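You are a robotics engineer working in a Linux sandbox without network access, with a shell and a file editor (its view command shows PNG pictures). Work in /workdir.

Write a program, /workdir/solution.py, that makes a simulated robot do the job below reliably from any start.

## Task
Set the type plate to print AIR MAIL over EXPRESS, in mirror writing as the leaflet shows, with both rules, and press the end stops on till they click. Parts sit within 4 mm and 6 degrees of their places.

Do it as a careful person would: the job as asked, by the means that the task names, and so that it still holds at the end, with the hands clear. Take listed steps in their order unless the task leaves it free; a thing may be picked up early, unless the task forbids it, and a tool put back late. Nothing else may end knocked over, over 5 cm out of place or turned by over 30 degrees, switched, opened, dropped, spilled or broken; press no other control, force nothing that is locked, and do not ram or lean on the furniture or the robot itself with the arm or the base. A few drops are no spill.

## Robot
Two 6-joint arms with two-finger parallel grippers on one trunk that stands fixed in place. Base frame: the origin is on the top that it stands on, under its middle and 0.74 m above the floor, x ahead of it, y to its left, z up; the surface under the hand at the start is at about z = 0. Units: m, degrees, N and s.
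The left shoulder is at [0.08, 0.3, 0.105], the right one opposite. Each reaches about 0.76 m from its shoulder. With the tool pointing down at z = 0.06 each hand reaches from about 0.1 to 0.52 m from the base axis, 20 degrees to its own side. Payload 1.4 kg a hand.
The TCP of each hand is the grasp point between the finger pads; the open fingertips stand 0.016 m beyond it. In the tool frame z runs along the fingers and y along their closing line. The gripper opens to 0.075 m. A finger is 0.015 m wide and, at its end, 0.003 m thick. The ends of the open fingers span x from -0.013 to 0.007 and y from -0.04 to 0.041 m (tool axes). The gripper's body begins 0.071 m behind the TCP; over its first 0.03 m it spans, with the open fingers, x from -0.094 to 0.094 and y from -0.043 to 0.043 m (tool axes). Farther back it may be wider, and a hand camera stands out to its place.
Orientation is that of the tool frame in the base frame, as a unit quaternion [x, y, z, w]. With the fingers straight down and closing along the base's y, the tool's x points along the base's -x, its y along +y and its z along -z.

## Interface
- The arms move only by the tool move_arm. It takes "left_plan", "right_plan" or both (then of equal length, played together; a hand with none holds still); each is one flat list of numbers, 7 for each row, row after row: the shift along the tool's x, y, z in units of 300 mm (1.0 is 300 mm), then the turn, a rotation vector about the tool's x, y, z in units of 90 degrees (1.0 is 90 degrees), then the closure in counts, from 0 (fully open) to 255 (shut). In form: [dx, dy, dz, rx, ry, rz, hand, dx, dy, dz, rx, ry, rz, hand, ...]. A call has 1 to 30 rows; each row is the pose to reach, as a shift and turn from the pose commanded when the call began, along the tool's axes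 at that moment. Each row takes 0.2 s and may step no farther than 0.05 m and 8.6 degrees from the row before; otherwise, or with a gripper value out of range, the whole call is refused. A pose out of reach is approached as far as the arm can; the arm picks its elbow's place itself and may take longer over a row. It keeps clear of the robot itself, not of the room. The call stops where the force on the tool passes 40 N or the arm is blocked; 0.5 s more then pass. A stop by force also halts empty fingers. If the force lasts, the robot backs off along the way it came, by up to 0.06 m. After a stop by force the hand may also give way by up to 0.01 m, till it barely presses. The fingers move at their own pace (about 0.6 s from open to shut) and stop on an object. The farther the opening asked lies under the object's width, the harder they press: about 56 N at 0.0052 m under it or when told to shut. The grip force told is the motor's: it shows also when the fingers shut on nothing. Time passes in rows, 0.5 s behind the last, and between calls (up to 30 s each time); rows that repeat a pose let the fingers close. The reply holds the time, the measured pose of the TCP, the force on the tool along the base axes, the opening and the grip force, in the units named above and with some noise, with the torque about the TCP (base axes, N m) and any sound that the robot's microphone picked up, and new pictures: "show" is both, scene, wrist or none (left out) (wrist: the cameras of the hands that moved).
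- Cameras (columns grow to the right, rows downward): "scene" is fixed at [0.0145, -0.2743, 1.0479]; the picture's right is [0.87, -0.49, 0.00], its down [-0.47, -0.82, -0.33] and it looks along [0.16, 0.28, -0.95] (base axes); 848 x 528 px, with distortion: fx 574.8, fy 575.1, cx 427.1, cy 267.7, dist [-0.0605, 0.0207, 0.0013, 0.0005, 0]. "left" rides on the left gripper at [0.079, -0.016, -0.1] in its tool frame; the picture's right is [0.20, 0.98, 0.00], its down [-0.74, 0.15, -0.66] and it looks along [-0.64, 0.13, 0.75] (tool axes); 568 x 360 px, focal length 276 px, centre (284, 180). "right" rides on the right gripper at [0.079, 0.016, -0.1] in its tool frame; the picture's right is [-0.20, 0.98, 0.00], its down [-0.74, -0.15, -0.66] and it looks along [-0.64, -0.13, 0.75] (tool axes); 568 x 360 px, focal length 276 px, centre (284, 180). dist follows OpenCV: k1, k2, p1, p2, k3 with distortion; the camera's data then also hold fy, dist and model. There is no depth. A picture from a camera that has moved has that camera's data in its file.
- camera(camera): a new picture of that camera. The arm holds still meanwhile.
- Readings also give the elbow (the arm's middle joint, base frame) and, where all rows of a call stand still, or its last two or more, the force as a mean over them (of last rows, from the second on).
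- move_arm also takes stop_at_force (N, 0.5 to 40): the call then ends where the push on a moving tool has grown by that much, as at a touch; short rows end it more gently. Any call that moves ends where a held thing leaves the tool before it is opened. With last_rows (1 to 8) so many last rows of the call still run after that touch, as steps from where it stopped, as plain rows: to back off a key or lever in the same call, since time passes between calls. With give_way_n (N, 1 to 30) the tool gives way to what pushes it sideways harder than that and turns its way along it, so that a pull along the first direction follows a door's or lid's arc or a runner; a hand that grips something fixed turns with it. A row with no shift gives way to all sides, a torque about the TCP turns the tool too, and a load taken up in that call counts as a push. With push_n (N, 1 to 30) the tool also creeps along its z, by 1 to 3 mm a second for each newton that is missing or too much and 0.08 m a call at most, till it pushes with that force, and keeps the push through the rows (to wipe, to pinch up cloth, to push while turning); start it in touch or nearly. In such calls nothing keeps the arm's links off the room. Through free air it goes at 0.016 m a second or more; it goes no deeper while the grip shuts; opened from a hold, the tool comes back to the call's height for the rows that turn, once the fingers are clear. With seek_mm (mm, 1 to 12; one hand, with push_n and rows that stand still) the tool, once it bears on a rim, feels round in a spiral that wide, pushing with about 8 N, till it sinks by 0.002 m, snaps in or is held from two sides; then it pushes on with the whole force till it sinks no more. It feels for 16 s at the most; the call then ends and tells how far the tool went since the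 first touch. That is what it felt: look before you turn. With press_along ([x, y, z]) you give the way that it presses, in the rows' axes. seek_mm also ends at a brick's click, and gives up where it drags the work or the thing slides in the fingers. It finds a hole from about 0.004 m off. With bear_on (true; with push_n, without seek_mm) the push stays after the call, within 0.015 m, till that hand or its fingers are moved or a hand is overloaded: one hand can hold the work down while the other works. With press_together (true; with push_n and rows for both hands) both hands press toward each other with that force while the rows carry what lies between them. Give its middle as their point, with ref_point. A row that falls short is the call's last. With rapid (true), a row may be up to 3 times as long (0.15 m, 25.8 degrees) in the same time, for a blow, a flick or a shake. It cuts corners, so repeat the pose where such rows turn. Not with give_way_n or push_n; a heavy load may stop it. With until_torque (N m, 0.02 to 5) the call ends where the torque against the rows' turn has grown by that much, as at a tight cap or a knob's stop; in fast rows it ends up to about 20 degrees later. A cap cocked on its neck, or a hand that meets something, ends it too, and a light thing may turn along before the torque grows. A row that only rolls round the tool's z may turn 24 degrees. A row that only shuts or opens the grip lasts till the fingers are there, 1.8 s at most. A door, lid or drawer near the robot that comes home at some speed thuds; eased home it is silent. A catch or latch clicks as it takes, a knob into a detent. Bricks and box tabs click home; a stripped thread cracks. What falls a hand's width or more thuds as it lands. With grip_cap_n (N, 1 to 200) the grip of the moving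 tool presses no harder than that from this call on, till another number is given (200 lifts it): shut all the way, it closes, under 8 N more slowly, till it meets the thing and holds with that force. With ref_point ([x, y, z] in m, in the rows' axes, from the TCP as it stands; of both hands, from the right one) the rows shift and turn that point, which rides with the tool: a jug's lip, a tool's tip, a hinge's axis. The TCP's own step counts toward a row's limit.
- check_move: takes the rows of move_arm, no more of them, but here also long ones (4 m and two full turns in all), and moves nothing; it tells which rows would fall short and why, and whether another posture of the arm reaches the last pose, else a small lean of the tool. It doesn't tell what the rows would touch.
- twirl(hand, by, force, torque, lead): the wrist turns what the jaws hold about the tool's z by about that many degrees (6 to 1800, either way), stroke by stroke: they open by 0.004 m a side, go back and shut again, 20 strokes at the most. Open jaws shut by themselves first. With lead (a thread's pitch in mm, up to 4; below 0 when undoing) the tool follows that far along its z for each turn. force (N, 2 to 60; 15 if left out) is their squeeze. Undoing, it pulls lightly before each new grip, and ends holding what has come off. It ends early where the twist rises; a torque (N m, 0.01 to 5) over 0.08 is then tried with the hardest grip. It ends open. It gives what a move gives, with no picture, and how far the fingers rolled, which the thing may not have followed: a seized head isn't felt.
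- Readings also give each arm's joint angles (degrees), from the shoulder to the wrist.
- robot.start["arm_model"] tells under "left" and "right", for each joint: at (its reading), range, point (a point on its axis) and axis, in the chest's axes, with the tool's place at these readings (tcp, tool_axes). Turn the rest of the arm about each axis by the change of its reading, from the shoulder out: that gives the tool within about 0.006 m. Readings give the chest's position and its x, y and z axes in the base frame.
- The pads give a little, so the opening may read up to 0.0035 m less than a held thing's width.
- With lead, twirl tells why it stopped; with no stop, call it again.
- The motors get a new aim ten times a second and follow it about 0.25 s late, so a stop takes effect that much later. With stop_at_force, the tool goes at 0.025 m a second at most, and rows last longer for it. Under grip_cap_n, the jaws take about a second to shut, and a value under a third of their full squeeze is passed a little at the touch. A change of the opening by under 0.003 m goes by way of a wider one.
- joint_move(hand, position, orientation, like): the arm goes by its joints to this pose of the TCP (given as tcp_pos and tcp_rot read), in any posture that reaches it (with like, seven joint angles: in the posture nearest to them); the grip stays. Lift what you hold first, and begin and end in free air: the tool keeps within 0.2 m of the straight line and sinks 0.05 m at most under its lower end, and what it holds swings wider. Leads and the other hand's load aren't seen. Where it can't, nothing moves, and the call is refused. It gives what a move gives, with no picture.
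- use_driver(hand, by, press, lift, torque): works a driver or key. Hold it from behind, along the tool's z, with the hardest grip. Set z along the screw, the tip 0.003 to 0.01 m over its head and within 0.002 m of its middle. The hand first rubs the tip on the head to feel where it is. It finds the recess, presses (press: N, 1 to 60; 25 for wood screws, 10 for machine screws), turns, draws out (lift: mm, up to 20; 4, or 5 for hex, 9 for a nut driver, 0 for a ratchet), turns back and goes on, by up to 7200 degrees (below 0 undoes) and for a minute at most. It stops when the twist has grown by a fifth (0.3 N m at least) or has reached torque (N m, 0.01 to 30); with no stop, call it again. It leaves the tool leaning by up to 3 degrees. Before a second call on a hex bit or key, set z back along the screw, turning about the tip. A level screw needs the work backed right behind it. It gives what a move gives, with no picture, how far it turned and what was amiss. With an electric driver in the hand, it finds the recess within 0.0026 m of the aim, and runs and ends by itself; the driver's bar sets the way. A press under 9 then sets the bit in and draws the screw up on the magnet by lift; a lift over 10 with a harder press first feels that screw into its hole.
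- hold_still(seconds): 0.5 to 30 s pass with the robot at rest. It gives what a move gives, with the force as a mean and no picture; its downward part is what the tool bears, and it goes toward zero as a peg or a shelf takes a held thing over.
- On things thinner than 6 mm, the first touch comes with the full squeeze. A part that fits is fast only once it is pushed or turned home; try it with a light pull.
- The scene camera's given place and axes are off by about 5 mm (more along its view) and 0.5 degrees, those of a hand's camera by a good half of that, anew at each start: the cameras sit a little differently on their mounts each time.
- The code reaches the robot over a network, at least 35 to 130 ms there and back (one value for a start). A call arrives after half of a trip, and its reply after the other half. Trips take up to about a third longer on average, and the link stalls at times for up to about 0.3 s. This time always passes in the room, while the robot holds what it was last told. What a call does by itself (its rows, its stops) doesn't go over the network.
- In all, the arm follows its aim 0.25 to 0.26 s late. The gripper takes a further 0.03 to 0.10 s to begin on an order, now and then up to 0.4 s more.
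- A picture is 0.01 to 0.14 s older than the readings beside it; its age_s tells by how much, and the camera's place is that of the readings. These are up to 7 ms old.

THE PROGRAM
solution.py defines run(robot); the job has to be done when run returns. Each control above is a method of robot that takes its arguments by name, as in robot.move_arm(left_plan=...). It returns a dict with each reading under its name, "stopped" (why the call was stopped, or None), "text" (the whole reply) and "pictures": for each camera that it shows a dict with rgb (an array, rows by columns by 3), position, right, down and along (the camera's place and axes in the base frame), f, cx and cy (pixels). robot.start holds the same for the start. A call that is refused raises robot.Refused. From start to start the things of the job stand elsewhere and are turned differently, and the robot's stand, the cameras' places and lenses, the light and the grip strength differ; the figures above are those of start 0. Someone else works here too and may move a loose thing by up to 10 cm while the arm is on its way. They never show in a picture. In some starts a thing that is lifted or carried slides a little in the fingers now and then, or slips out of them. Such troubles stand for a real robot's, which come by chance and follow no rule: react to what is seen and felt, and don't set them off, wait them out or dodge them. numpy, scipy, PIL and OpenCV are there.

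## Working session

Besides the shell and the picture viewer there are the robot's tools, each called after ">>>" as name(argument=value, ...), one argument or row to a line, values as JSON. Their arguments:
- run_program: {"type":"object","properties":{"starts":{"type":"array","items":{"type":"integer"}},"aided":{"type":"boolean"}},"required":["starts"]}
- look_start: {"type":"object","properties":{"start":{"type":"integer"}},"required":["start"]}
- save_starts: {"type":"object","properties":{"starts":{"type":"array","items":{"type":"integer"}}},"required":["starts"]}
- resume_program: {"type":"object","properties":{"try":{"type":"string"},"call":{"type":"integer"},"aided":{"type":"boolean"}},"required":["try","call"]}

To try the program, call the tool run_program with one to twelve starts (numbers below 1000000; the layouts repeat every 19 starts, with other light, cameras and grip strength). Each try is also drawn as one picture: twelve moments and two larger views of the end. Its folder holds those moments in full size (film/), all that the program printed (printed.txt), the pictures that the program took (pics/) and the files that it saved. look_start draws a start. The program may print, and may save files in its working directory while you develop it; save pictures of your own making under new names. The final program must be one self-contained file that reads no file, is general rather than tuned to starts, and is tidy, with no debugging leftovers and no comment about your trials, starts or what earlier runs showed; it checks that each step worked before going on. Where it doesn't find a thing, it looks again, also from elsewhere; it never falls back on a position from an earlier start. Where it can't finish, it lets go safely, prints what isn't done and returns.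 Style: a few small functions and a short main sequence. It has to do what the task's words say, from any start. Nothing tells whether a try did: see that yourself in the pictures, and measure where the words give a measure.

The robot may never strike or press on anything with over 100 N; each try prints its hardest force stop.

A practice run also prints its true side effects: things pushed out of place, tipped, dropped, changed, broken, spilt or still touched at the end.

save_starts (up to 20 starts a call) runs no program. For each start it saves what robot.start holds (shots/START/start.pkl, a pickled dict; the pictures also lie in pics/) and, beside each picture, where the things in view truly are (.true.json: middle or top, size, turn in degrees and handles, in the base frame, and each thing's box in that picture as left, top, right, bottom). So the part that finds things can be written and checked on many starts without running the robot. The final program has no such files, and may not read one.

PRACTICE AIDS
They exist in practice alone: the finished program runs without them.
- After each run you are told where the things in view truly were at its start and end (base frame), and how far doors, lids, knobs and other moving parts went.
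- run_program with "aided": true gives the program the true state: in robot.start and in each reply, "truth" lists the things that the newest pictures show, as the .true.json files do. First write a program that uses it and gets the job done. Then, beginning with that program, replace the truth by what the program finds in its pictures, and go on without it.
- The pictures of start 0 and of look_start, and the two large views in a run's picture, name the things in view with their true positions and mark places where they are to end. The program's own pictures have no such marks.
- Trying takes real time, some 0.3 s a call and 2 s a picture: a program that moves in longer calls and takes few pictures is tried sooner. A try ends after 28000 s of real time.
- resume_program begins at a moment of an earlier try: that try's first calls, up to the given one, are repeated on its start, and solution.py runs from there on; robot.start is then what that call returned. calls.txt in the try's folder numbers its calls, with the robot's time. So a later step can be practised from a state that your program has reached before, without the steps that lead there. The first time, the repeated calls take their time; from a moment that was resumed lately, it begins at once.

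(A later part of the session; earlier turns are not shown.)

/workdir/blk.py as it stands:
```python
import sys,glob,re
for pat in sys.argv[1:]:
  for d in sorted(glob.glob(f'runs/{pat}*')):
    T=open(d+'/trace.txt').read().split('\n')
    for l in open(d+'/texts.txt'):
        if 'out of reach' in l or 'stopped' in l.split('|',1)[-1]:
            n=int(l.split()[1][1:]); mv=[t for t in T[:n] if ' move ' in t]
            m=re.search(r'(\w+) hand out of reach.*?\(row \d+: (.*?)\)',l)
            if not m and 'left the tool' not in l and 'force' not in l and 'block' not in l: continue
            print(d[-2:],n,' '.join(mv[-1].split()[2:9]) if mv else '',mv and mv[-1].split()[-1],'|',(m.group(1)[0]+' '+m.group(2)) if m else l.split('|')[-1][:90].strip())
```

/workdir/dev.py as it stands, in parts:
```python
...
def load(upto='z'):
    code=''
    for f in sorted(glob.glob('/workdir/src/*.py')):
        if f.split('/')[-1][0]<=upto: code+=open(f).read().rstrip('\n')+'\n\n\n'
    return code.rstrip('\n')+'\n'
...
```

```bash
cd /workdir && cat src/i_plan.py
```

```text
# ---------------------------------------------------------------- choosing grips and paths

HOVER, TIP_HEIGHT, FINGER_GAP = 50 * MM, 11 * MM, 8 * MM
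REGRIP_COST, TOO_COSTLY = 1.0, 40.0
PAD = np.array([[7, 0, -20], [7, 0, 16], [-5.5, 0, 16], [-37.4, 0, -20]]) * MM
# Points of the hand in the tool frame, their radius, and how far they keep from an upright post of the robot.
HAND_POINTS = np.array([[0, 0, 0], [-30, 0, -40], [85, 0, -112], [-40, 0, -85]]) * MM
HAND_RADII = np.array([28, 45, 35, 58]) * MM
POST_DISTANCES = np.array([95, 95, 88, 120]) * MM
BOARD_SLOPE = 0.2


@dataclass(eq=False)
class Grip:
    """The tool's pose in the frame of a part, the width held, and whether the part can be set in the plate so."""
    tool: np.ndarray
    width: float
    cost: float
    sets: bool


@dataclass
class Move:
    """A pick; the part then goes to a spot on the table for a new grip or, with no spot, into the plate."""
    cost: float
    arm: Arm
    part: Part
    frame: np.ndarray
    grip: Grip
    spot: np.ndarray


def pad_pose(lean):
    """Tool pose at which the pads lie over the middle of a part, their tips above the rim of a channel."""
    tool = tool_pose((0, 0, 0), 0, lean)
    outline = apply(tool, np.linspace(PAD[:-1], PAD[1:], 40).reshape(-1, 3))
    height = TIP_HEIGHT - outline[:, 2].min()
    touching = outline[outline[:, 2] + height <= BODY, 0]
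    return shift(-(touching.min() + touching.max()) / 2, 0, height) @ tool


@lru_cache(maxsize=None)
def grips_for(kind):
    """A rule is held off its middle so that the camera sees one end; a block, a little away from its neighbour."""
    grips = []
    for quarter in range(0, 4, 1 if kind in BLOCK_KINDS else 2):
        for lean in (-30, -15, 0, 15, 25, 35, 45):
            tool = flat_pose(0, 0, quarter * np.pi / 2) @ shift(-30 * MM * (kind == "rule")) @ pad_pose(lean * DEG)
            tool = shift(-3 * MM * (kind in BLOCK_KINDS and quarter % 2 == 0)) @ tool
            sets = quarter % 2 == 0 and lean in ((15, 25, 35) if kind in BLOCK_KINDS else (0, 15, 25))
            grips.append(Grip(tool, 2 * SHAPES[kind].half[1 - quarter % 2], 0.3 * ((lean - 12) / 30) ** 2, sets))
    return grips


def squeeze(room, comfort):
    """A cost that is nought with comfortable room, one with none, and grows fast beyond."""
    return np.clip(1 - room / comfort, 0, None) ** 3


def board_room(bench, side, tools, joints):
    """Distance of the hand and the wrist's motor from the boards, which lean backward."""
    swing, pitch = joints[..., 0], joints[..., 1:4].sum(-1)
    outward = np.stack([np.cos(swing) * np.sin(pitch), np.sin(swing) * np.sin(pitch), np.cos(pitch)], -1)
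    motor = apply(tools, -(TOOL_OFFSET @ TOOL_AXES)[None]) + 0.06 * outward[..., None, :]
    points = np.concatenate([apply(tools, HAND_POINTS), motor], -2)
    return (map_value(bench.tall_room, points) + BOARD_SLOPE * points[..., 2] - np.append(HAND_RADII, 0.04)).min(-1)


def pose_cost(arm, bench, tools):
    """How near a stack of tool poses comes to the joints' limits, the robot itself and the boards."""
    joints = arm.calibration.joints(tools)
    cost = np.where(joint_room(joints) < 1.5 * DEG, 1e3, 3 * squeeze(joint_room(joints), 16 * DEG))
    points = apply(tools, HAND_POINTS)[..., :2]
    for post, more in ((arm_root(arm.side), 0), (np.zeros(3), 0), (arm_root(-arm.side), 30 * MM)):
        cost += 4 * squeeze((np.linalg.norm(points - post[:2], axis=-1) - POST_DISTANCES - more).min(-1), 20 * MM)
    return cost + 3 * squeeze(board_room(bench, arm.side, tools, joints), 30 * MM)


def grip_cost(arm, bench, frames, grip, but=None, in_plate=False):
    """Cost of holding a part so, in each of a stack of poses, and of lifting it from there."""
    tools = frames @ grip.tool
    cost = grip.cost + np.maximum(pose_cost(arm, bench, tools), pose_cost(arm, bench, raised(tools, HOVER)))
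    camera = apply(tools, np.array([[75, 0, -100]]) * MM)
    for place in [place for place, *way in bench.failures if way == [arm, grip]]:
        cost += 2 * (np.linalg.norm(frames[..., :3, 3] - place, axis=-1) < 30 * MM)
    cost += 3 * squeeze(np.minimum(bench.room(camera, but), camera[..., 2])[..., 0] - 22 * MM, 12 * MM)
    if in_plate:
        return cost
    across = grip.width / 2 + FINGER_GAP + 3 * MM
    fingers = np.array([[x, sign * across, z] for x, z in ((0, 12 * MM), (-15 * MM, 0)) for sign in (1, -1)])
    return cost + 3 * squeeze(bench.room(apply(tools, fingers), but).min(-1) - 7 * MM, 8 * MM)


def plan_move(bench, arms, parts, slot):
    """The first move on the cheapest way of one of these like parts to its slot, with up to two regrips."""
    kind = parts[0].kind
    ways = [(arm, grip) for arm in arms for grip in grips_for(kind)]
    goal = (bench.plate @ slot)[None]
    setting = np.array([grip_cost(arm, bench, goal, grip, in_plate=True)[0] if grip.sets else np.inf for arm, grip in ways])
    picking = [np.array([grip_cost(arm, bench, part.alike(), grip, part) for arm, grip in ways]) for part in parts]
    staging, spots = np.full(len(ways), np.inf), [None] * len(ways)
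    if min((costs.min(1) + setting).min() for costs in picking) > setting.min() + REGRIP_COST:
        staging, spots = staging_costs(bench, ways, kind, setting)
    moves = []
    for part, costs in zip(parts, picking):
        regrip = staging + REGRIP_COST * (1 + part.regrips)
        total = costs + np.minimum(setting, regrip)[:, None]
        way, alike = np.unravel_index(total.argmin(), total.shape)
        spot = spots[way] if regrip[way] < setting[way] else None
        moves.append(Move(total.min(), ways[way][0], part, part.alike()[alike], ways[way][1], spot))
    return min(moves, key=lambda move: move.cost)


def lying_cost(bench, frames, room):
    return 2 * squeeze(room - 15 * MM, 25 * MM) + 0.3 * np.linalg.norm(frames[..., :2, 3] - bench.plate[:2, 3], axis=-1)


def staging_costs(bench, ways, kind, setting):
    """For each way to hold a part: the cost of going on by way of a spot on the table, and the best spot."""
    frames, room = bench.free_frames(kind)
    if not len(frames):
        return np.full(len(ways), np.inf), [None] * len(ways)
    holding = np.array([grip_cost(arm, bench, frames, grip) for arm, grip in ways])
    lying = lying_cost(bench, frames, room)
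    onward = setting
    for _ in range(2):
        value = (holding + onward[:, None, None]).min(0)
        value = np.min([np.roll(value, 12 * k // SHAPES[kind].turns, 1) for k in range(SHAPES[kind].turns)], 0)
        via = (holding + lying + value).reshape(len(ways), -1)
        onward = np.minimum(setting, via.min(1) + REGRIP_COST)
    return via.min(1), frames.reshape(-1, 4, 4)[via.argmin(1)]


def polar(side, tool):
    """A tool pose as swing, radius, height, heading against the swing, and tilt."""
    out = tool[:3, 3] - arm_root(side)
    swing, heading = np.arctan2(out[1], out[0]), yaw_of(tool @ np.diag([-1.0, 1, -1, 1]))
    tilt = turn_vector(turn(-UP * heading) @ tool[:3, :3] @ np.diag([-1.0, 1, -1]))
    return np.array([swing, np.hypot(*out[:2]), tool[2, 3], wrap(heading - swing), *tilt])


def from_polar(side, numbers):
    swing, radius, height, heading = numbers[:4]
    place = arm_root(side) * [1, 1, 0] + [radius * np.cos(swing), radius * np.sin(swing), height]
    return pose(turn(UP * (swing + heading)) @ turn(numbers[4:]) @ np.diag([-1.0, 1, -1]), place)


def plan_path(arm, bench, goal):
    """Poses round the arm's axis to the goal, bowed in or out as far as it takes to keep clear."""
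    first, last = polar(arm.side, arm.tool), polar(arm.side, goal)
    count = int(max(np.linalg.norm(goal[:3, 3] - arm.tool[:3, 3]) / 0.05, abs(last[3] - first[3]) / (20 * DEG))) + 1
    shares = np.arange(1, count + 1)[:, None] / count
    bow = np.sqrt(np.sin(np.pi * shares).clip(0)) * np.eye(7)[1]
    depths = np.array([0, -0.03, 0.03, -0.06, 0.06, -0.1, -0.15])
    paths = np.array([[from_polar(arm.side, numbers) for numbers in first + shares * (last - first) + depth * bow]
                      for depth in depths])
    return paths[np.argmin(pose_cost(arm, bench, paths).mean(1) + 3 * np.abs(depths))]


def plan_look(arm, bench, point, height, aside=0.0, back=0.0):
    """Cost and pose for a steep look at a point, if possible turned aside and drawn back by that much."""
    swing = polar(arm.side, shift(*point))[0]
    options = np.array(list(itertools.product(np.radians(range(-105, 106, 15)), np.radians([-20, 0, 15, 30, 45]),
                                              (0, 0.04, 0.08, 0.13, 0.18))))
    tools = np.array([tool_pose(point, swing + heading, lean) for heading, lean, _ in options])
    tools[:, :2, 3] -= options[:, 2:] * np.column_stack([np.cos(swing + options[:, 0]), np.sin(swing + options[:, 0])])
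    tools[:, 2, 3] = height
    cost = pose_cost(arm, bench, tools) + np.abs(options - [aside, 0, back]) @ [0.4, 0.6, 6]
    return cost.min(), tools[cost.argmin()]


def tucked_pose(side, swing):
    return from_polar(side, [swing, 0.225, 0.14, 0, 0, -25 * DEG, 0])


def parking_swing(arm, bench, widest=75 * DEG):
    """How far the tucked arm can swing outward before it nears a board or wall."""
    swings = arm.side * np.arange(0, widest + DEG, 5 * DEG)
    tools = np.array([tucked_pose(arm.side, swing) for swing in swings])
    room = board_room(bench, arm.side, tools, inverse(arm.side, tools))
    return swings[max(0, np.cumprod(room > 50 * MM).sum() - 1)]
```

```bash
cd /workdir && cat src/j_hand.py src/k_job.py
```

```text
# ---------------------------------------------------------------- looking, picking and setting

TRAVEL_HEIGHT = 75 * MM
NUDGES = np.array([[0, 0], [0, 0], [0, 0.7], [0, -0.7], [0, 0], [-1, 0], [1, 0], [-1, 1], [1, -1], [-1, -1], [1, 1]]) * MM
PLATE_LOOKS = [(0.11, 0, 0.04), (0.09, 35 * DEG, 0.04), (0.08, -35 * DEG, 0.04), (0.13, 15 * DEG, 0.08), (0.1, -15 * DEG, 0)]
EXACT = np.array([0.3 * MM] * 3 + [0.1 * DEG] * 3)


class Setback(Exception):
    """A step has not worked; the job goes on from a fresh look."""


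def between_pads(seen, planned):
    """Pose of a part in the tool frame once the pads have centred and squared it."""
    change = untwist(seen @ inv(planned))
    frame = pose(turn(change[3:] * [0, 1, 0]) @ planned[:3, :3], seen[:3, 3])
    frame[1, 3] = planned[1, 3]
    return frame


class Setter(Arm):
    """An arm that looks at, picks, carries and sets parts."""

    def __init__(self, robot, name, bench):
        super().__init__(robot, name)
        self.bench = bench
        self.parked = self.calibrated = False
        self.held = self.hold = self.grasp = self.width = self.plate = None

    def check(self, fine, trouble):
        if not fine:
            raise Setback(trouble)

    def lift(self):
        if self.tool[2, 3] < TRAVEL_HEIGHT - 10 * MM:
            self.rise(TRAVEL_HEIGHT + 5 * MM - self.tool[2, 3], step=10 * MM)
        if self.adrift:
            self.anchor()

    def travel(self, goal, look=True):
        self.parked = False
        self.lift()
        self.check(self.move(*plan_path(self, self.bench, goal), rest=2 * look, look=look), "the way is blocked")

    def tuck(self, swing):
        """Draw the hand in toward the arm's axis and swing it there."""
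        now = polar(self.side, self.tool)[0]
        self.travel(tucked_pose(self.side, np.clip(now * self.side, -50 * DEG, np.pi) * self.side), look=False)
        self.travel(tucked_pose(self.side, swing), look=False)

    def park(self):
        if not self.parked:
            self.tuck(parking_swing(self, self.bench))
            self.parked = True

    def look_at(self, point, height, aside=0.0, back=0.0):
        """Take a steep look at a point, if that is within reach."""
        cost, tool = plan_look(self, self.bench, point, height, aside, back)
        if cost < 3:
            self.travel(tool)
        return cost < 3

    def take_plate(self, fit):
        """Correct the arm's calibration, or else the map, by a fit of the plate, and keep the plate as this hand sees it."""
        trace("plate", self, fit.hits, fit.share, fit.least_share, untwist(inv(self.bench.plate) @ fit.frame))
        if fit.hits < 16 or fit.share < 0.5 or fit.least_share < 0.3:
            self.calibrated = False
            raise Setback("the plate is not where it was")
        seen = inv(self.tool) @ fit.frame
        self.calibration.learn(self.joints, fit, self.bench.plate, EXACT)
        self.plate = self.tool @ seen
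        self.bench.plate = levelled(self.plate)

    def see_plate(self):
        view = self.view().without([apply(self.tool @ self.hold, self.held.shape.hull)] if self.held else [])
        self.take_plate(self.bench.fit_plate(view, self.bench.plate, IN_SIGHT / [1, 1, 1, 2, 2, 2]))

    def search_plate(self):
        """Look for the plate near its place on the map; while it is empty, weigh which way round it lies."""
        bench, fits = self.bench, self.bench.seek_plate(self.view())
        trace("way round", self, [(fit.hits, round(float(fit.share), 2)) for fit in fits])
        if max(fit.share for fit in fits) < 0.8:
            return False
        bench.way_round += fits[0].hits - fits[-1].hits
        if bench.way_round < 0:
            bench.plate, bench.way_round, fits = bench.plate @ HALF_TURN, -bench.way_round, fits[::-1]
        self.take_plate(fits[0])
        return True

    def calibrate(self):
        """Learn the arm's errors from three good looks at the plate."""
        good = 0
        for height, aside, back in PLATE_LOOKS:
            good += good < 3 and self.look_at(self.bench.plate[:3, 3], height, aside, back) and self.search_plate()
        self.check(good >= 2, "the plate is not where it was")
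        self.calibrated = True

    def doubt_calibration(self):
        self.calibration.covariance, self.calibrated = self.calibration.prior, False

    def see_parts(self, point, half=0.13):
        """Bring the map up to date from the present picture; returns the parts seen."""
        return self.bench.note_parts(self.view(), point, half)

    def see_part(self, part, reaches):
        """Refine the pose of a part on the table, and learn from it how the hand stands to the table."""
        fit = fit_edges(self.view(), part.shape.edges, part.frame, IN_SIGHT, reaches)
        trace("part", self, part, fit.hits, fit.share, untwist(inv(part.frame) @ fit.frame))
        if fit.share < 0.55:
            return False
        seen = inv(self.tool) @ fit.frame
        self.calibration.learn(self.joints, fit, levelled(fit.frame), [0.01, 0.01, (1 if part.kind in BLOCK_KINDS else 5) * MM, DEG, DEG, 0.1])
        frame = fit_edges(self.view(), part.shape.edges, levelled(self.tool @ seen), ON_TABLE, (4, 3, 2)).frame
        part.frame = flat_pose(*frame[:2, 3], yaw_of(part.frame if part.kind == "stop" else frame))
        return True

    def view_of(self, frame, plate):
        """The present view without the set parts that stand before this pose."""
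        view = self.view()
        eye = view.camera[:2, 3]
        nearest = np.linalg.norm(frame[:2, 3] - eye) - 8 * MM
        return view.without([hull for hull in self.bench.placed_hulls(plate) if np.linalg.norm(hull.mean(0)[:2] - eye) < nearest])

    def see_held(self, widely=False):
        """Follow the part in the fingers, at the distance from the camera that it had at the grip; whether it has stayed."""
        self.check(self.read("opening") > self.width - 5 * MM, "the part has slipped out")
        frame, grasp = self.tool @ self.hold, self.tool @ self.grasp
        view = self.view_of(frame, self.bench.plate)
        sight, closing = unit(apply(inv(frame), view.camera[:3, 3]) - UP * BODY), self.hold[1, :3]
        across = np.cross(sight, closing)
        leeway = np.diag(np.r_[0, 0, 0, 0.005 + 0.005 * np.abs(closing)] ** 2)
        leeway[:3, :3] = sum(np.outer(way, way) for way in (3 * MM * across, 0.3 * MM * sight, 0.7 * MM * closing))
        fits = [fit_edges(view, self.held.shape.edges, grasp, leeway, (5, 3, 2), frame @ shift(*across * slide * MM))
                for slide in ((0, -3, 3, -6, 6, -9, 9) if widely else (0,))]
        fit = max(fits, key=lambda fit: fit.hits if fit is not fits[0] else 1.3 * fit.hits + 3)
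        self.hold = inv(self.tool) @ fit.frame
        trace("held", self, [fit.hits for fit in fits], fit.share, untwist(inv(self.grasp) @ self.hold))
        return np.linalg.norm((self.hold - self.grasp)[:3, 3]) < 4 * MM and (fit.share > 0.25 or not widely)

    def approach(self, move):
        """Hover over a part and make sure that it is the one expected, lying as expected."""
        part, kind, part.frame = move.part, move.part.kind, move.frame
        self.open_to(FULL_OPENING)
        self.travel(raised(part.frame @ move.grip.tool, HOVER))
        self.see_parts(part.place)
        self.check(part in self.bench.parts and part.kind == kind, "the part is not the one expected")
        if not self.see_part(part, (10, 6, 4, 2)):
            if not self.look_at(part.place, 0.07) or part not in self.see_parts(part.place):
                self.bench.forget(part)
            raise Setback("the part is not where it was")
        change = untwist(inv(move.frame) @ part.frame)
        self.check(np.linalg.norm(change[:2]) < 20 * MM and abs(change[5]) < 12 * DEG, "the part lies otherwise")

    def pick(self, move):
        part, grip = move.part, move.grip
        self.approach(move)
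        self.open_to(grip.width + 2 * FINGER_GAP)
        for height in (17 * MM, 0, 0, 0, 0):
            target = raised(part.frame @ grip.tool, height)
            self.check(self.move(target, step=10 * MM, rest=2, look=True), "the way down is blocked")
            self.check(self.see_part(part, (8, 4, 3, 2)), "the part has moved")
            if (np.abs(self.tool - part.frame @ grip.tool)[:3, 3] < 2.5 * MM).all():
                break
        else:
            raise Setback("the hand does not get to the part")
        self.hold = self.grasp = between_pads(inv(self.tool) @ part.frame, inv(grip.tool))
        trace("grasp", self, untwist(grip.tool @ self.grasp))
        self.grip(0)
        trace("grip", self, 1000 * (self.read("opening") - grip.width))
        if not -3.5 * MM < self.read("opening") - grip.width < 2 * MM:
            self.grip(grip.width + 2 * FINGER_GAP)
            raise Setback("the grip has missed")
        self.held, self.width = part, grip.width
        self.bench.forget(part)
        self.rise(HOVER, step=15 * MM, rest=1, look=True)
        self.see_held(widely=True)

    def let_go(self):
        """Open a little, so as to touch no neighbour, and draw back."""
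        self.grip(self.width + 9 * MM)
        part, self.held = self.held, None
        self.rise(22 * MM, step=11 * MM)
        self.open_to(FULL_OPENING)
        self.rise(8 * MM, rest=3, look=True)
        return part

    def put_down(self, spot):
        self.travel(raised(spot @ inv(self.hold), HOVER))
        self.see_held(widely=True)
        self.move(raised(spot @ inv(self.hold), 8 * MM))
        self.move(raised(spot @ inv(self.hold), -3 * MM), step=4 * MM)
        self.held.put_at(levelled(self.tool @ self.hold))
        self.held.regrips += 1
        self.bench.parts.append(self.held)
        self.let_go()

    def lay_aside(self):
        """Put what the hand still holds down on a free spot."""
        if self.read("opening") > self.width - 5 * MM:
            frames, room = self.bench.free_frames(self.held.kind)
            cost = grip_cost(self, self.bench, frames, Grip(inv(self.hold), self.width, 0, False))
            self.put_down(frames.reshape(-1, 4, 4)[(cost + lying_cost(self.bench, frames, room)).argmin()])
        self.held = None

    def miss(self, target):
        """How far the held part is seen to be from a pose on the plate."""
        high = target[2, 3] > PLATE_FLOOR + RELIEF
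        if high or self.held.kind != "stop":
            self.check(self.see_held(widely=high), "the part has slid in the fingers")
        self.see_plate()
        return untwist(inv(self.plate @ target) @ self.tool @ self.hold)

    def bring(self, target, step=10 * MM):
        self.move(self.plate @ target @ inv(self.hold), step=step, rest=2, look=True)
        return self.miss(target)

    def aim(self, target, tolerance):
        """Bring the held part to a pose over the plate by sight; False if it rests on something."""
        for _ in range(6):
            miss = self.bring(target)
            trace("aim", self, miss)
            if (np.abs(miss) < tolerance).all() or miss[2] > 5 * MM:
                break
        return miss[2] < 5 * MM

    def sink(self, entry):
        """Lower the held block or rule into its channel; whether it is down."""
        length = self.held.shape.half[0]
        along = 0.8 * MM if self.held.kind == "rule" else 2 * MM
        height = (12.5 if self.held.kind == "rule" else 11) * MM
        if not self.aim(raised(entry, height), [along, 0.8 * MM, 2 * MM, 0.03, 0.03, min(0.025, 0.6 * MM / length)]):
            return False
        self.rise(-height - 7 * MM, step=2 * MM, look=True)
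        miss = self.miss(entry)
        trace("sunk", self, miss, self.read("wrist_force"))
        return miss[2] + abs(miss[4]) * length < 4 * MM

    def close_up(self, slot):
        """Slide the held block along its channel till it lies against its neighbour."""
        self.rise(6 * MM, look=True)
        for _ in range(5):
            miss = self.miss(slot)
            trace("slide", self, miss, self.read("wrist_force"))
            if miss[0] > -1.0 * MM:
                return
            self.send([shift(*self.plate[:3, 0] * (2 * MM - miss[0])) @ self.command], step=2 * MM, rest=1, look=True)

    def press_on(self, slot):
        """Lower the held end stop over its pin and press it home; whether it clicked."""
        if not self.aim(raised(slot, 17 * MM), [1.2 * MM, 1.2 * MM, 2.5 * MM, 0.03, 0.03, 1]):
            return False
        above_tip = self.bring(raised(slot, 5 * MM), 2 * MM)[2] + 5 * MM - PIN_HEIGHT
        trace("stop down", self, self.miss(slot), self.read("wrist_force"))
        if above_tip > -3 * MM:
            self.correct_range(above_tip if above_tip < 4 * MM else 0)
            return False
        for force in (22, 32):
            self.send([], rest=5, push_n=force, seek_mm=2, press_along=(self.tool[:3, :3].T @ -UP).tolist(), look=True)
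            trace("stop pressed", self, "snap" in self.reply["text"], self.miss(slot), self.read("wrist_force"))
            if "snap" in self.reply["text"]:
                return True
        return False

    def correct_range(self, too_high):
        """A touch has shown the held part to be lower than it seems: it lies farther along the line of sight."""
        sight = self.hold[:3, 3] - self.mount[:3, 3]
        farther = shift(*sight * too_high / -(self.tool[2, :3] @ sight))
        self.hold, self.grasp = farther @ self.hold, farther @ self.grasp

    def entry(self, slot):
        """Where the held part goes down: a block leaves a gap to its neighbour."""
        if self.held.kind not in BLOCK_KINDS:
            return slot
        line = [part.place[0] - PITCH for part in self.bench.placed if abs(part.place[1] - slot[1, 3]) < 10 * MM]
        return shift(min(line + [slot[0, 3]]) - 5 * MM, *slot[1:3, 3])

    def set_in(self, slot):
        entry = self.entry(slot)
        self.travel(raised(self.bench.plate @ entry @ inv(self.hold), HOVER - 5 * MM))
        self.miss(raised(entry, HOVER))
        seat = self.press_on if self.held.kind == "stop" else self.sink
        for nudge in NUDGES[:5 if self.held.kind in BLOCK_KINDS else None]:
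            self.aim(raised(entry, 27 * MM), [2 * MM, 2 * MM, 3 * MM, 1, 1, 1])
            if seat(entry @ shift(*nudge)):
                break
            self.rise(20 * MM, step=8 * MM)
        else:
            raise Setback("the part does not go in")
        if self.held.kind in BLOCK_KINDS:
            self.close_up(slot)
        self.held.frame = slot
        self.bench.placed.append(self.let_go())
# ---------------------------------------------------------------- the job

def setting_order():
    """Each part with its pose on the plate, in the leaflet's order: the lines from the right, rules, end stops."""
    steps = []
    for line, (_, wall, middle, _) in zip((["A", "I", "R", "blank", "M", "A", "I", "L"], "EXPRESS"), CHANNELS):
        steps += [(kind, shift(wall - (k + 0.5) * PITCH, middle, PLATE_FLOOR)) for k, kind in enumerate(line)]
    steps += [("rule", shift(0, middle, PLATE_FLOOR)) for middle in CHANNELS[2:, 2]]
    return steps + [("stop", shift(*pin, PLATE_FLOOR)) for pin in PINS]


class Job:
    def __init__(self, robot):
        self.robot, self.bench = robot, Bench()
        self.arms = [Setter(robot, name, self.bench) for name in SIDES]
        self.survey(robot.start["pictures"]["scene"])

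    def survey(self, picture=None):
        """Bring the map up to date from the fixed camera."""
        picture = picture or self.robot.camera(camera="scene")["pictures"]["scene"]
        arms = [body for arm in self.arms for body in arm_bodies(arm.side, arm.joints)]
        view = View(picture, camera_pose(picture), white_balance(picture)).without(arms)
        if self.bench.note_plate(view):
            for arm in self.arms:
                arm.doubt_calibration()
        self.bench.note_ground(view)
        self.bench.note_parts(view, AREA_CENTRE, 0.65)
        trace("survey", self.bench)

    def prepare(self):
        """Move the arms out of the fixed camera's view, map the table and calibrate the arms."""
        for arm in self.arms:
            arm.lift()
            arm.move(tucked_pose(arm.side, arm.joints[0]))
        self.survey()
        self.stand_back()
        if self.bench.plate is None:
            raise Setback("the plate is not in sight")
        for arm in sorted(self.arms, key=lambda arm: np.linalg.norm(arm_root(arm.side) - self.bench.plate[:3, 3])):
            self.use(arm)
        return True

    def stand_back(self):
        """Empty the hands, park the arms and take stock."""
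        for arm in self.arms:
            arm.lift()
            if arm.held:
                self.survey()
                arm.lay_aside()
        for arm in self.arms:
            arm.park()
        self.survey()
        return True

    def use(self, arm):
        for other in self.arms:
            if other is not arm:
                other.park()
        if not arm.calibrated:
            arm.calibrate()
        return arm

    def loose(self, kind):
        return [part for part in self.bench.parts if part.kind == kind]

    def search(self, kind):
        """Look for a part of this kind with the fixed camera, then with the hands."""
        self.stand_back()
        doubtful = [part for part in self.bench.parts if kind in BLOCK_KINDS and part.kind in BLOCK_KINDS and not part.seen_close]
        doubtful.sort(key=lambda part: -part.evidence[BLOCK_KINDS.index(kind)].max() / part.evidence.max())
        grid = np.mgrid[0.14:0.7:0.13, -0.52:0.53:0.13, 0:1].reshape(3, -1).T
        grid = sorted(grid[map_value(self.bench.tall_room, grid) > 0], key=lambda point: np.linalg.norm(point - self.bench.plate[:3, 3]))
        for point in [part.place for part in doubtful[:4]] + grid:
            if self.loose(kind):
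                return
            arm = min(self.arms, key=lambda arm: plan_look(arm, self.bench, point, 0.09)[0])
            if self.use(arm).look_at(point, 0.09):
                arm.see_parts(point, 0.2)

    def place(self, kind, slot):
        """Bring a part of this kind into its slot, or a regrip nearer to it; whether it is in."""
        if not self.loose(kind):
            self.search(kind)
        if not self.loose(kind):
            raise Setback(f"no {kind} is found")
        move = plan_move(self.bench, self.arms, self.loose(kind), slot)
        trace("move", move)
        if move.cost > TOO_COSTLY:
            raise Setback(f"the {kind} is out of reach")
        arm, failures = self.use(move.arm), self.bench.failures
        failures.append((move.part.place, arm, move.grip))
        arm.pick(move)
        if move.spot is None:
            failures[-1] = (apply(self.bench.plate, slot[:3, 3]), arm, move.grip)
            arm.set_in(slot)
        else:
            failures[-1] = (move.spot[:3, 3], arm, move.grip)
            arm.put_down(move.spot)
        failures.pop()
        return move.spot is None

    def persist(self, step, *arguments):
        """Repeat a step till it is done, standing back after each setback; False if that leads nowhere."""
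        troubled = False
        for _ in range(10):
            try:
                if troubled:
                    troubled = not self.stand_back()
                if step(*arguments):
                    return True
            except (Setback, self.robot.Refused) as trouble:
                print(f"Setback: {trouble}.")
                trace("setback", trouble)
                troubled = True
        return False


def run(robot):
    job = Job(robot)
    steps = setting_order()[len(job.bench.placed):]
    if job.persist(job.prepare):
        while steps and job.persist(job.place, *steps[0]):
            steps.pop(0)
    job.persist(job.stand_back)
    print("Not set: " + ", ".join(kind for kind, _ in steps) if steps else "The plate is set.")
```

```bash
cd /workdir && cat tracer.py show.py sm.py tr.sh fin.py t23.py e1.py
```

```text
import os as _os; _os.environ['OMP_NUM_THREADS']='1'
import pickle as _pk, time as _tm, numpy as _np
_np.set_printoptions(precision=1,suppress=True,linewidth=200)
_U=_np.r_[[1000]*3,[57.296]*3]; _log=open('log.pkl','wb'); _txt=open('trace.txt','w'); _n=[0]
def _f(x):
    if isinstance(x,_np.ndarray) and x.shape==(6,): return str(x*_U)
    if isinstance(x,_np.ndarray) and x.shape==(4,4): return f'({x[0,3]:.3f},{x[1,3]:.3f},{_np.degrees(yaw_of(x)):.0f})'
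    if isinstance(x,float): return f'{x:.2f}'
    c=type(x).__name__
    if c=='Setter': return x.name[0].upper()+f" t={x.reply['time_s']:.1f}"
    if c=='Part': return x.kind+_f(x.frame)
    if c=='Bench': return f"plate {_f(x.plate)} "+' '.join(_f(p) for p in sorted(x.parts,key=lambda p:p.kind))
    if c=='Move': return f"{x.part.kind} cost {x.cost:.2f} {x.arm.name} {_f(x.frame)} lean {_np.degrees(_np.arccos(-x.grip.tool[2,2]))*_np.sign(x.grip.tool[2,0]*-1+1e-9):.0f} w {x.grip.width*1000:.0f} spot {_f(x.spot)}"
    return str(x)
def trace(tag,*a):
    print(_n[0],tag,*[_f(x) for x in a],file=_txt,flush=True)
    e=dict(tag=tag,n=_n[0]); _n[0]+=1
    if a and type(a[0]).__name__=='Setter':
        s=a[0]; e.update(h=s.name,pic={k:v for k,v in s.picture.items() if k!='rgb'} if s.picture else None,tool=s.tool,mount=s.mount,gains=s.gains,plate=s.bench.plate,opening=s.read('opening'),set=[(p.kind,p.frame) for p in s.bench.placed],joints=s.joints,cal=s.calibration.state)
        if s.held: e.update(H=s.hold,kind=s.held.kind,grasp=s.grasp)
        for x in a:
            if type(x).__name__=='Part': e.update(frame=x.frame,kind=x.kind)
    if a and type(a[0]).__name__=='Bench': e.update(tall=_np.int16(a[0].tall_room*1000),free=_np.int16(a[0].free_room*1000),plate=a[0].plate,parts=[(p.kind,p.frame) for p in a[0].parts])
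    _pk.dump(e,_log); _log.flush()
import io as _io; _say=open('texts.txt','w')
class _Count:
    def __init__(s,r): s._r=r; s.start=r.start; s.Refused=r.Refused; s.n=0
    def __getattr__(s,k):
        f=getattr(s._r,k)
        def g(**a):
            s.n+=1; r=f(**a)
            print(s.n,f'#{_n[0]}',k,' | '.join(l for l in r['text'].split('\n') if not l.startswith(('left_','right_','chest'))),file=_say,flush=True); return r
        return g
class _P(_pk.Pickler):
    def persistent_id(s,o):
        if isinstance(o,_Count): return 'robot'
        if isinstance(o,type) and o.__module__==__name__: return o.__name__
        if isinstance(o,_np.ndarray) and o.dtype==_np.uint8 and o.ndim==3: return 'None'
def _save(job,tag):
    import zlib; b=_io.BytesIO(); _P(b).dump(job); open(f'state_{job.robot.n:04d}_{tag}.z','wb').write(zlib.compress(b.getvalue()))
def _load(text,robot):
    import zlib,base64
    class U(_pk.Unpickler):
        def persistent_load(s,k): return robot if k=='robot' else None if k=='None' else globals()[k]
    job=U(_io.BytesIO(zlib.decompress(base64.b64decode(text)))).load()
    for a in job.arms: a.picture=None
    return job
from u import *
import cv2
_B=dev.module('z')
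from built import *
import built
built.trace=lambda *a:None
U=np.r_[[1/MM]*3,[1/DEG]*3]
def rdir(n): return glob.glob(f'/workdir/runs/{n}*')[0]
def LOG(n):
    d=rdir(n); f=open(d+'/log.pkl','rb'); L=[]
    while True:
        try: L.append(pickle.load(f))
        except Exception: break
    if isinstance(L[0],list): return L[0]
    idx={}
    for j in sorted(glob.glob(d+'/pics/*.json')):
        if 'true' in j: continue
        m=json.load(open(j))
        if 'position' in m: idx[tuple(np.round(list(m['position'])+list(m['right'])+[m.get('age_s',0)],4))]=j[:-5]+'.png'
    for e in L:
        if e.get('pic'): p=e['pic']; e['file']=idx.get(tuple(np.round(list(p['position'])+list(p['right'])+[p.get('age_s',0)],4)))
    return L
def pic(e):
    if 'rgb' in e['pic']: return e['pic']
    return dict(e['pic'],rgb=cv2.imread(e['file'])[...,::-1])
def vw(e): T=e['tool']; return View(pic(e),T@e['mount'],e['gains']).without([apply(T,b) for b in hand_bodies(e['opening'])],3)
def draw(v,F,E,im,S,reach=2):
    e,n,t,f=find_edges(v,F,E,reach); p=v.project(apply(F,e[:,:3]))
    for a,b,nn,ff in zip(p,t,n,f): cv2.circle(im,tuple(np.round((a+.5)*S-.5).astype(int).tolist()),2 if S>2 else 1,(0,255,0) if ff and abs((a-b)@nn)<.9 else (255,0,255),-1)
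def bench_of(e):
    b=Bench(); b.plate=e['plate']; b.placed=[Part(k,F) for k,F in e['set']]; return b
def platefit(e,v):
    keep=[]; f0=built.fit_edges
    def spy(v,m,*a): keep.append(m(None)); return f0(v,m,*a)
    built.fit_edges=spy; f=bench_of(e).fit_plate(v,e['plate'],IN_SIGHT/[1,1,1,2,2,2]); built.fit_edges=f0
    return f,keep[0]
def ov(e,S=2,crop=None,plate=True,marks=True):
    T=e['tool']; v=vw(e)
    im=cv2.resize(bgr(pic(e)['rgb']*e['gains']*1.2),None,fx=S,fy=S,interpolation=cv2.INTER_CUBIC)
    if marks:
        cs,_=cv2.findContours(np.uint8(cv2.resize(v.clear,None,fx=S,fy=S)<.5),0,1); cv2.drawContours(im,cs,-1,(255,200,0),1)
        F=e['frame'] if 'frame' in e else T@e['H'] if 'H' in e else None
        if F is not None: draw(v,F,SHAPES[e['kind']].edges(apply(inv(F),v.camera[:3,3])),im,S); v=v.without([apply(F,SHAPES[e['kind']].hull)])
        if plate: f,lm=platefit(e,v); draw(v,f.frame,lm,im,S)
    if crop: x0,y0,x1,y1=crop; im=im[int(y0*S):int(y1*S),int(x0*S):int(x1*S)].copy()
    cv2.putText(im,f"{e.get('n','')} {e['tag']}",(5,15),0,.5,(0,255,255),1); return im
if __name__=='__main__':
    L=LOG(sys.argv[1])
    mont([ov(L[abs(int(i))],float(sys.argv[3]),eval(sys.argv[4]),marks=i[0]!='-') for i in sys.argv[5:]],'v/m.png',int(sys.argv[2]))
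import sys,glob,re,collections,numpy as np
for pat in sys.argv[1:]:
  for d in sorted(glob.glob(f'/workdir/runs/{pat}*')):
    try: T=open(d+'/trace.txt').read().split('\n')
    except Exception: continue
    out=[];cur=None
    for l in T:
        w=l.split()
        if len(w)<2: continue
        if w[1]=='move': cur=collections.Counter(); out.append([f"{w[0]}:{w[2]}/{w[5][0]}"+('>' if 'None' not in l else '')+(f"${w[4]}" if float(w[4])>3 else ''),cur,''])
        elif cur is not None:
            cur[w[1] if w[1]!='stop' else w[2]]+=1
            if w[1]=='setback': out[-1][2]+=f" !!{w[0]} {' '.join(w[2:])[:40]}!!"
        elif w[1]=='setback': out.append([f"!!{' '.join(w[2:])[:40]}",collections.Counter(),''])
    print(d.split('/')[-1],' '.join(a+(f"[a{c['aim']}]" if c['aim']>6 else '')+(f"[x{c['sunk']+c['down']}]" if c['sunk']+c['down']>1 else '')+s for a,c,s in out))
#!/bin/bash
# tr.sh RUN regex [from] [to]
grep -E "^[0-9]+ ($2)" runs/$1*/trace.txt | awk -v a=${3:-0} -v b=${4:-99999} '$1>=a && $1<=b' | sed -E 's/ +/ /g; s/\[ /[/g; s/ \]/]/g' | cut -c1-${W:-170}
from show import *
ims=[]
for pat in sys.argv[1:]:
  for d in sorted(glob.glob(f'runs/{pat}*')):
    P=sorted(p for p in glob.glob(d+'/pics/*.png')); W=[p for p in P if 'scene' not in p][-1]; S=[p for p in P if 'scene' in p][-1]
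    a=cv2.imread(W)[:260,40:530]; m=json.load(open(S[:-4]+'.json')); m['rgb']=cv2.imread(S)[...,::-1]
    v=View(m,camera_pose(m)); F=[e['plate'] for e in LOG(d.split('/')[-1]) if e.get('plate') is not None][-1] if os.path.exists(d+'/log.pkl') else flat_pose(.33,-.02,-np.pi/2)
    g=np.stack(np.meshgrid(np.linspace(-.14,.14,300),np.linspace(.12,-.12,260),[.025]),-1)[:,:,0]
    b=bgr(sample(np.float32(m['rgb']),v.project(apply(F,g)))*1.2)
    im=np.hstack([bgr(a[...,::-1]*1.25),b]); cv2.putText(im,d.split('/')[-1],(5,15),0,.5,(0,255,255)); ims.append(im)
mont(ims,'v/m.png',2)
from u import *
B=dev.module('z'); from built import *; import built
exec(open('tracer.py').read().replace("open('log.pkl','wb')","open('/dev/null','wb')").replace("open('trace.txt','w')","sys.stdout"))
built.trace=trace
class R: pass
for n in map(int,sys.argv[1:]):
    r=R(); r.start=start(n); j=Job(r); t=time.time(); j.survey(r.start['pictures']['scene']); print('survey',time.time()-t,[round(parking_swing(a,j.bench)/DEG) for a in j.arms])
    tp=truth(n)[0]; j.bench.plate=flat_pose(*tp['centre'][:2],tp['yaw']*DEG)
    for kind,slot in setting_order():
        if j.loose(kind):
            t=time.time(); m=plan_move(j.bench,j.arms,j.loose(kind),slot); print(_f(m),f'{time.time()-t:.1f}s'); j.bench.forget(m.part); m.part.frame=slot; j.bench.placed.append(m.part)
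def run(robot):
    import json,re
    robot=_Count(robot); bench=Bench(); arms=[Setter(robot,n,bench) for n in SIDES]; out=[]
    for a in arms: a.lift(); a.move(tucked_pose(a.side,0)); 
    arms[0].move(*[tucked_pose(1,s*DEG) for s in (25,50,75)])
    a=arms[1]; a.move(from_polar(-1,[0,.25,.1,0,0,0,0])); a.open_to(.044)
    def ask(tools):
        rows=[np.append(untwist(inv(a.command)@t)/np.repeat([.3,np.pi/2],3),a.closure) for t in tools]
        try: return robot.check_move(right_plan=np.ravel(rows).tolist())['text']
        except robot.Refused as x: return 'REFUSED '+str(x)
    for az in (0,45):
      for z in (.016,.066):
        for h in range(-120,121,30):
          for lean in (-45,-30,-15,0,15,30,45):
            R=np.arange(.2,.055,-.005)
            T=[tool_pose(arm_root(-1)*[1,1,0]+[r*np.cos(az*DEG),r*np.sin(az*DEG),z],(az+h)*DEG,lean*DEG) for r in R]
            out.append((az,z,h,lean,ask(T)))
    json.dump(out,open('out.json','w')); print(out[31][-1][:700])
```

```bash
cd /workdir && ls runs/032*/ && python3 -c "
import json,re,glob
o=json.load(open(glob.glob('runs/032*/out.json')[0]))
print(o[31][-1][:1200]); print('-----'); 
import collections
c=collections.Counter(re.sub(r'[-0-9.]+','#',t[-1])[:260] for t in o)
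for k,v in c.most_common(8): print(v,k,'\n')
"; python3 blk.py 031 2>/dev/null | head -30
```

```text
calls.txt
film
film.png
log.pkl
out.json
pics
printed.txt
solution.py
texts.txt
trace.txt
right hand would fall short: row 9, 10, 11, 12, 13, 14, 15, 16, 17, 18, 19, 20, 21, 22, 23, 24, 25, 26, 27, 28, 29, 30 (row 9: the arm would meet the robot's body; short by 0.005 m and 0.0 degrees; no clear posture reaches the last pose from here)
-----
25 right hand would fall short: row #, #, #, #, #, #, #, #, #, #, #, #, #, # (row #: the arm would meet the robot's body; short by # m and # degrees; no clear posture reaches the last pose from here) 

23 right hand would fall short: row #, #, #, #, #, #, #, #, #, #, #, #, #, #, #, #, #, #, #, #, #, #, #, #, #, #, #, #, #, # (row #: joint # at its end (# is at the shoulder); short by # m and # degrees; no clear posture reaches the last pose from here) 

16 right hand would fall short: row #, #, #, #, #, #, #, #, #, #, #, #, #, #, # (row #: the arm would meet the robot's body; short by # m and # degrees; no clear posture reaches the last pose from here) 

16 right hand would fall short: row #, #, #, #, #, #, #, #, #, #, #, #, #, #, #, # (row #: the arm would meet the robot's body; short by # m and # degrees; no clear posture reaches the last pose from here) 

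14 right hand would fall short: row #, #, #, #, #, #, #, #, #, #, #, #, # (row #: the arm would meet the robot's body; short by # m and # degrees; no clear posture reaches the last pose from here) 

13 right hand would fall short: row #, #, #, #, #, #, #, #, #, #, #, #, #, #, #, #, #, #, # (row #: the arm would meet the robot's body; short by # m and # degrees; no clear posture reaches the last pose from here) 

13 right hand would fall short: row #, #, #, #, #, #, #, #, #, #, #, #, #, #, #, #, #, #, #, # (row #: the arm would meet the robot's body; short by # m and # degrees; no clear posture reaches the last pose from here) 

11 right hand would fall short: row #, #, #, #, #, #, #, #, #, #, #, # (row #: the arm would meet the robot's body; short by # m and # degrees; no clear posture reaches the last pose from here) 

10 183 A cost 1.23 left (0.163,0.349,175) lean 0 (0.165,-0.045,-60) | l the arm would meet the robot's body; short by 0.004 m and 0.0 degrees
10 342 P cost 1.35 right (0.153,-0.224,115) lean 0 (0.165,0.045,-30) | r the arm would meet the robot's body; short by 0.009 m and 0.0 degrees
10 347 P cost 1.54 right (0.153,-0.219,116) lean -15 (0.165,0.000,-30) | r the arm would meet the robot's body; short by 0.005 m and 0.0 degrees
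10 352 P cost 2.29 right (0.153,-0.220,117) lean -30 (0.165,0.000,-30) | r the arm would meet the robot's body; short by 0.008 m and 0.0 degrees
10 357 P cost 2.76 right (0.154,-0.221,118) lean 15 (0.255,-0.180,120) | r the arm would meet the robot's body; short by 0.008 m and 0.0 degrees
10 499 S cost 5.54 right (0.155,-0.297,120) lean 0 (0.165,0.000,-120) | r the arm would meet the robot's body; short by 0.014 m and 6.0 degrees
10 503 S cost 7.06 right (0.155,-0.297,120) lean -30 (0.165,0.000,150) | r the arm would meet the robot's body; short by 0.004 m and 1.0 degrees
10 507 S cost 7.54 right (0.155,-0.297,120) lean 0 (0.165,0.000,-120) | r the arm would meet the robot's body; short by 0.014 m and 1.0 degrees
10 511 S cost 8.17 right (0.155,-0.297,-60) lean -15 (0.165,0.000,-30) | r the arm would meet the robot's body; short by 0.011 m and 1.0 degrees
10 515 S cost 8.74 right (0.155,-0.297,120) lean -15 (0.165,0.000,150) | r the arm would meet the robot's body; short by 0.004 m and 1.0 degrees
10 519 S cost 8.83 right (0.155,-0.297,-60) lean 0 (0.165,0.000,60) | r the arm would meet the robot's body; short by 0.017 m and 2.0 degrees
10 523 S cost 9.00 right (0.155,-0.297,-60) lean -30 (0.165,0.000,-30) | r the arm would meet the robot's body; short by 0.008 m and 1.0 degrees
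15 308 X cost 1.07 right (0.176,-0.247,70) lean 15 None | r the arm would meet the robot's body; short by 0.003 m and 0.0 degrees
15 313 X cost 0.51 right (0.178,-0.247,-108) lean 15 None | r the arm would meet the robot's body; short by 0.008 m and 0.0 degrees
15 318 X cost 0.98 right (0.178,-0.247,-108) lean 25 None | r the arm would meet the robot's body; short by 0.007 m and 0.0 degrees
15 323 X cost 1.72 right (0.177,-0.247,-108) lean -15 (0.210,-0.180,-90) | r the arm would meet the robot's body; short by 0.004 m and 0.0 degrees
15 328 X cost 1.94 right (0.177,-0.248,72) lean -15 (0.210,-0.180,90) | r the arm would meet the robot's body; short by 0.007 m and 0.0 degrees
15 334 X cost 2.20 right (0.177,-0.248,72) lean 0 (0.390,-0.090,90) | r the arm would meet the robot's body; short by 0.008 m and 0.0 degrees
15 338 X cost 2.18 right (0.178,-0.248,71) lean 25 None | stopped in row 25 (right hand): the arm was blocked (arm near the robot's body); the comm
15 343 X cost 2.33 right (0.178,-0.248,71) lean 15 None | r the arm would meet the robot's body; short by 0.007 m and 0.0 degrees
15 349 X cost 2.19 right (0.178,-0.247,-108) lean 0 (0.390,-0.090,-90) | r the arm would meet the robot's body; short by 0.007 m and 0.0 degrees
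15 354 X cost 2.44 right (0.178,-0.248,-108) lean 15 None | r the arm would meet the robot's body; short by 0.011 m and 0.0 degrees
17 459 S cost 1.53 right (0.170,-0.259,-125) lean 0 (0.120,-0.090,-60) | r the arm would meet the robot's body; short by 0.009 m and 3.0 degrees
17 463 S cost 1.46 right (0.169,-0.258,55) lean 0 (0.120,-0.090,120) | r the arm would meet the robot's body; short by 0.016 m and 2.0 degrees
17 467 S cost 2.17 right (0.169,-0.258,-125) lean -15 (0.120,-0.090,-90) | r the arm would meet the robot's body; short by 0.006 m and 1.0 degrees
17 471 S cost 2.17 right (0.169,-0.258,55) lean -15 (0.120,-0.090,90) | r the arm would meet the robot's body; short by 0.006 m and 1.0 degrees
17 475 S cost 2.45 right (0.169,-0.258,-125) lean -30 (0.120,-0.090,-120) | r the arm would meet the robot's body; short by 0.013 m and 3.0 degrees
17 479 S cost 2.45 right (0.169,-0.258,55) lean -30 (0.120,-0.090,60) | r the arm would meet the robot's body; short by 0.007 m and 1.0 degrees
17 484 S cost 2.73 right (0.169,-0.258,-125) lean -30 (0.120,-0.090,150) | r the arm would meet the robot's body; short by 0.011 m and 0.0 degrees
17 488 S cost 2.81 right (0.169,-0.257,-125) lean 15 (0.120,-0.090,-60) | r the arm would meet the robot's body; short by 0.012 m and 1.0 degrees
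```

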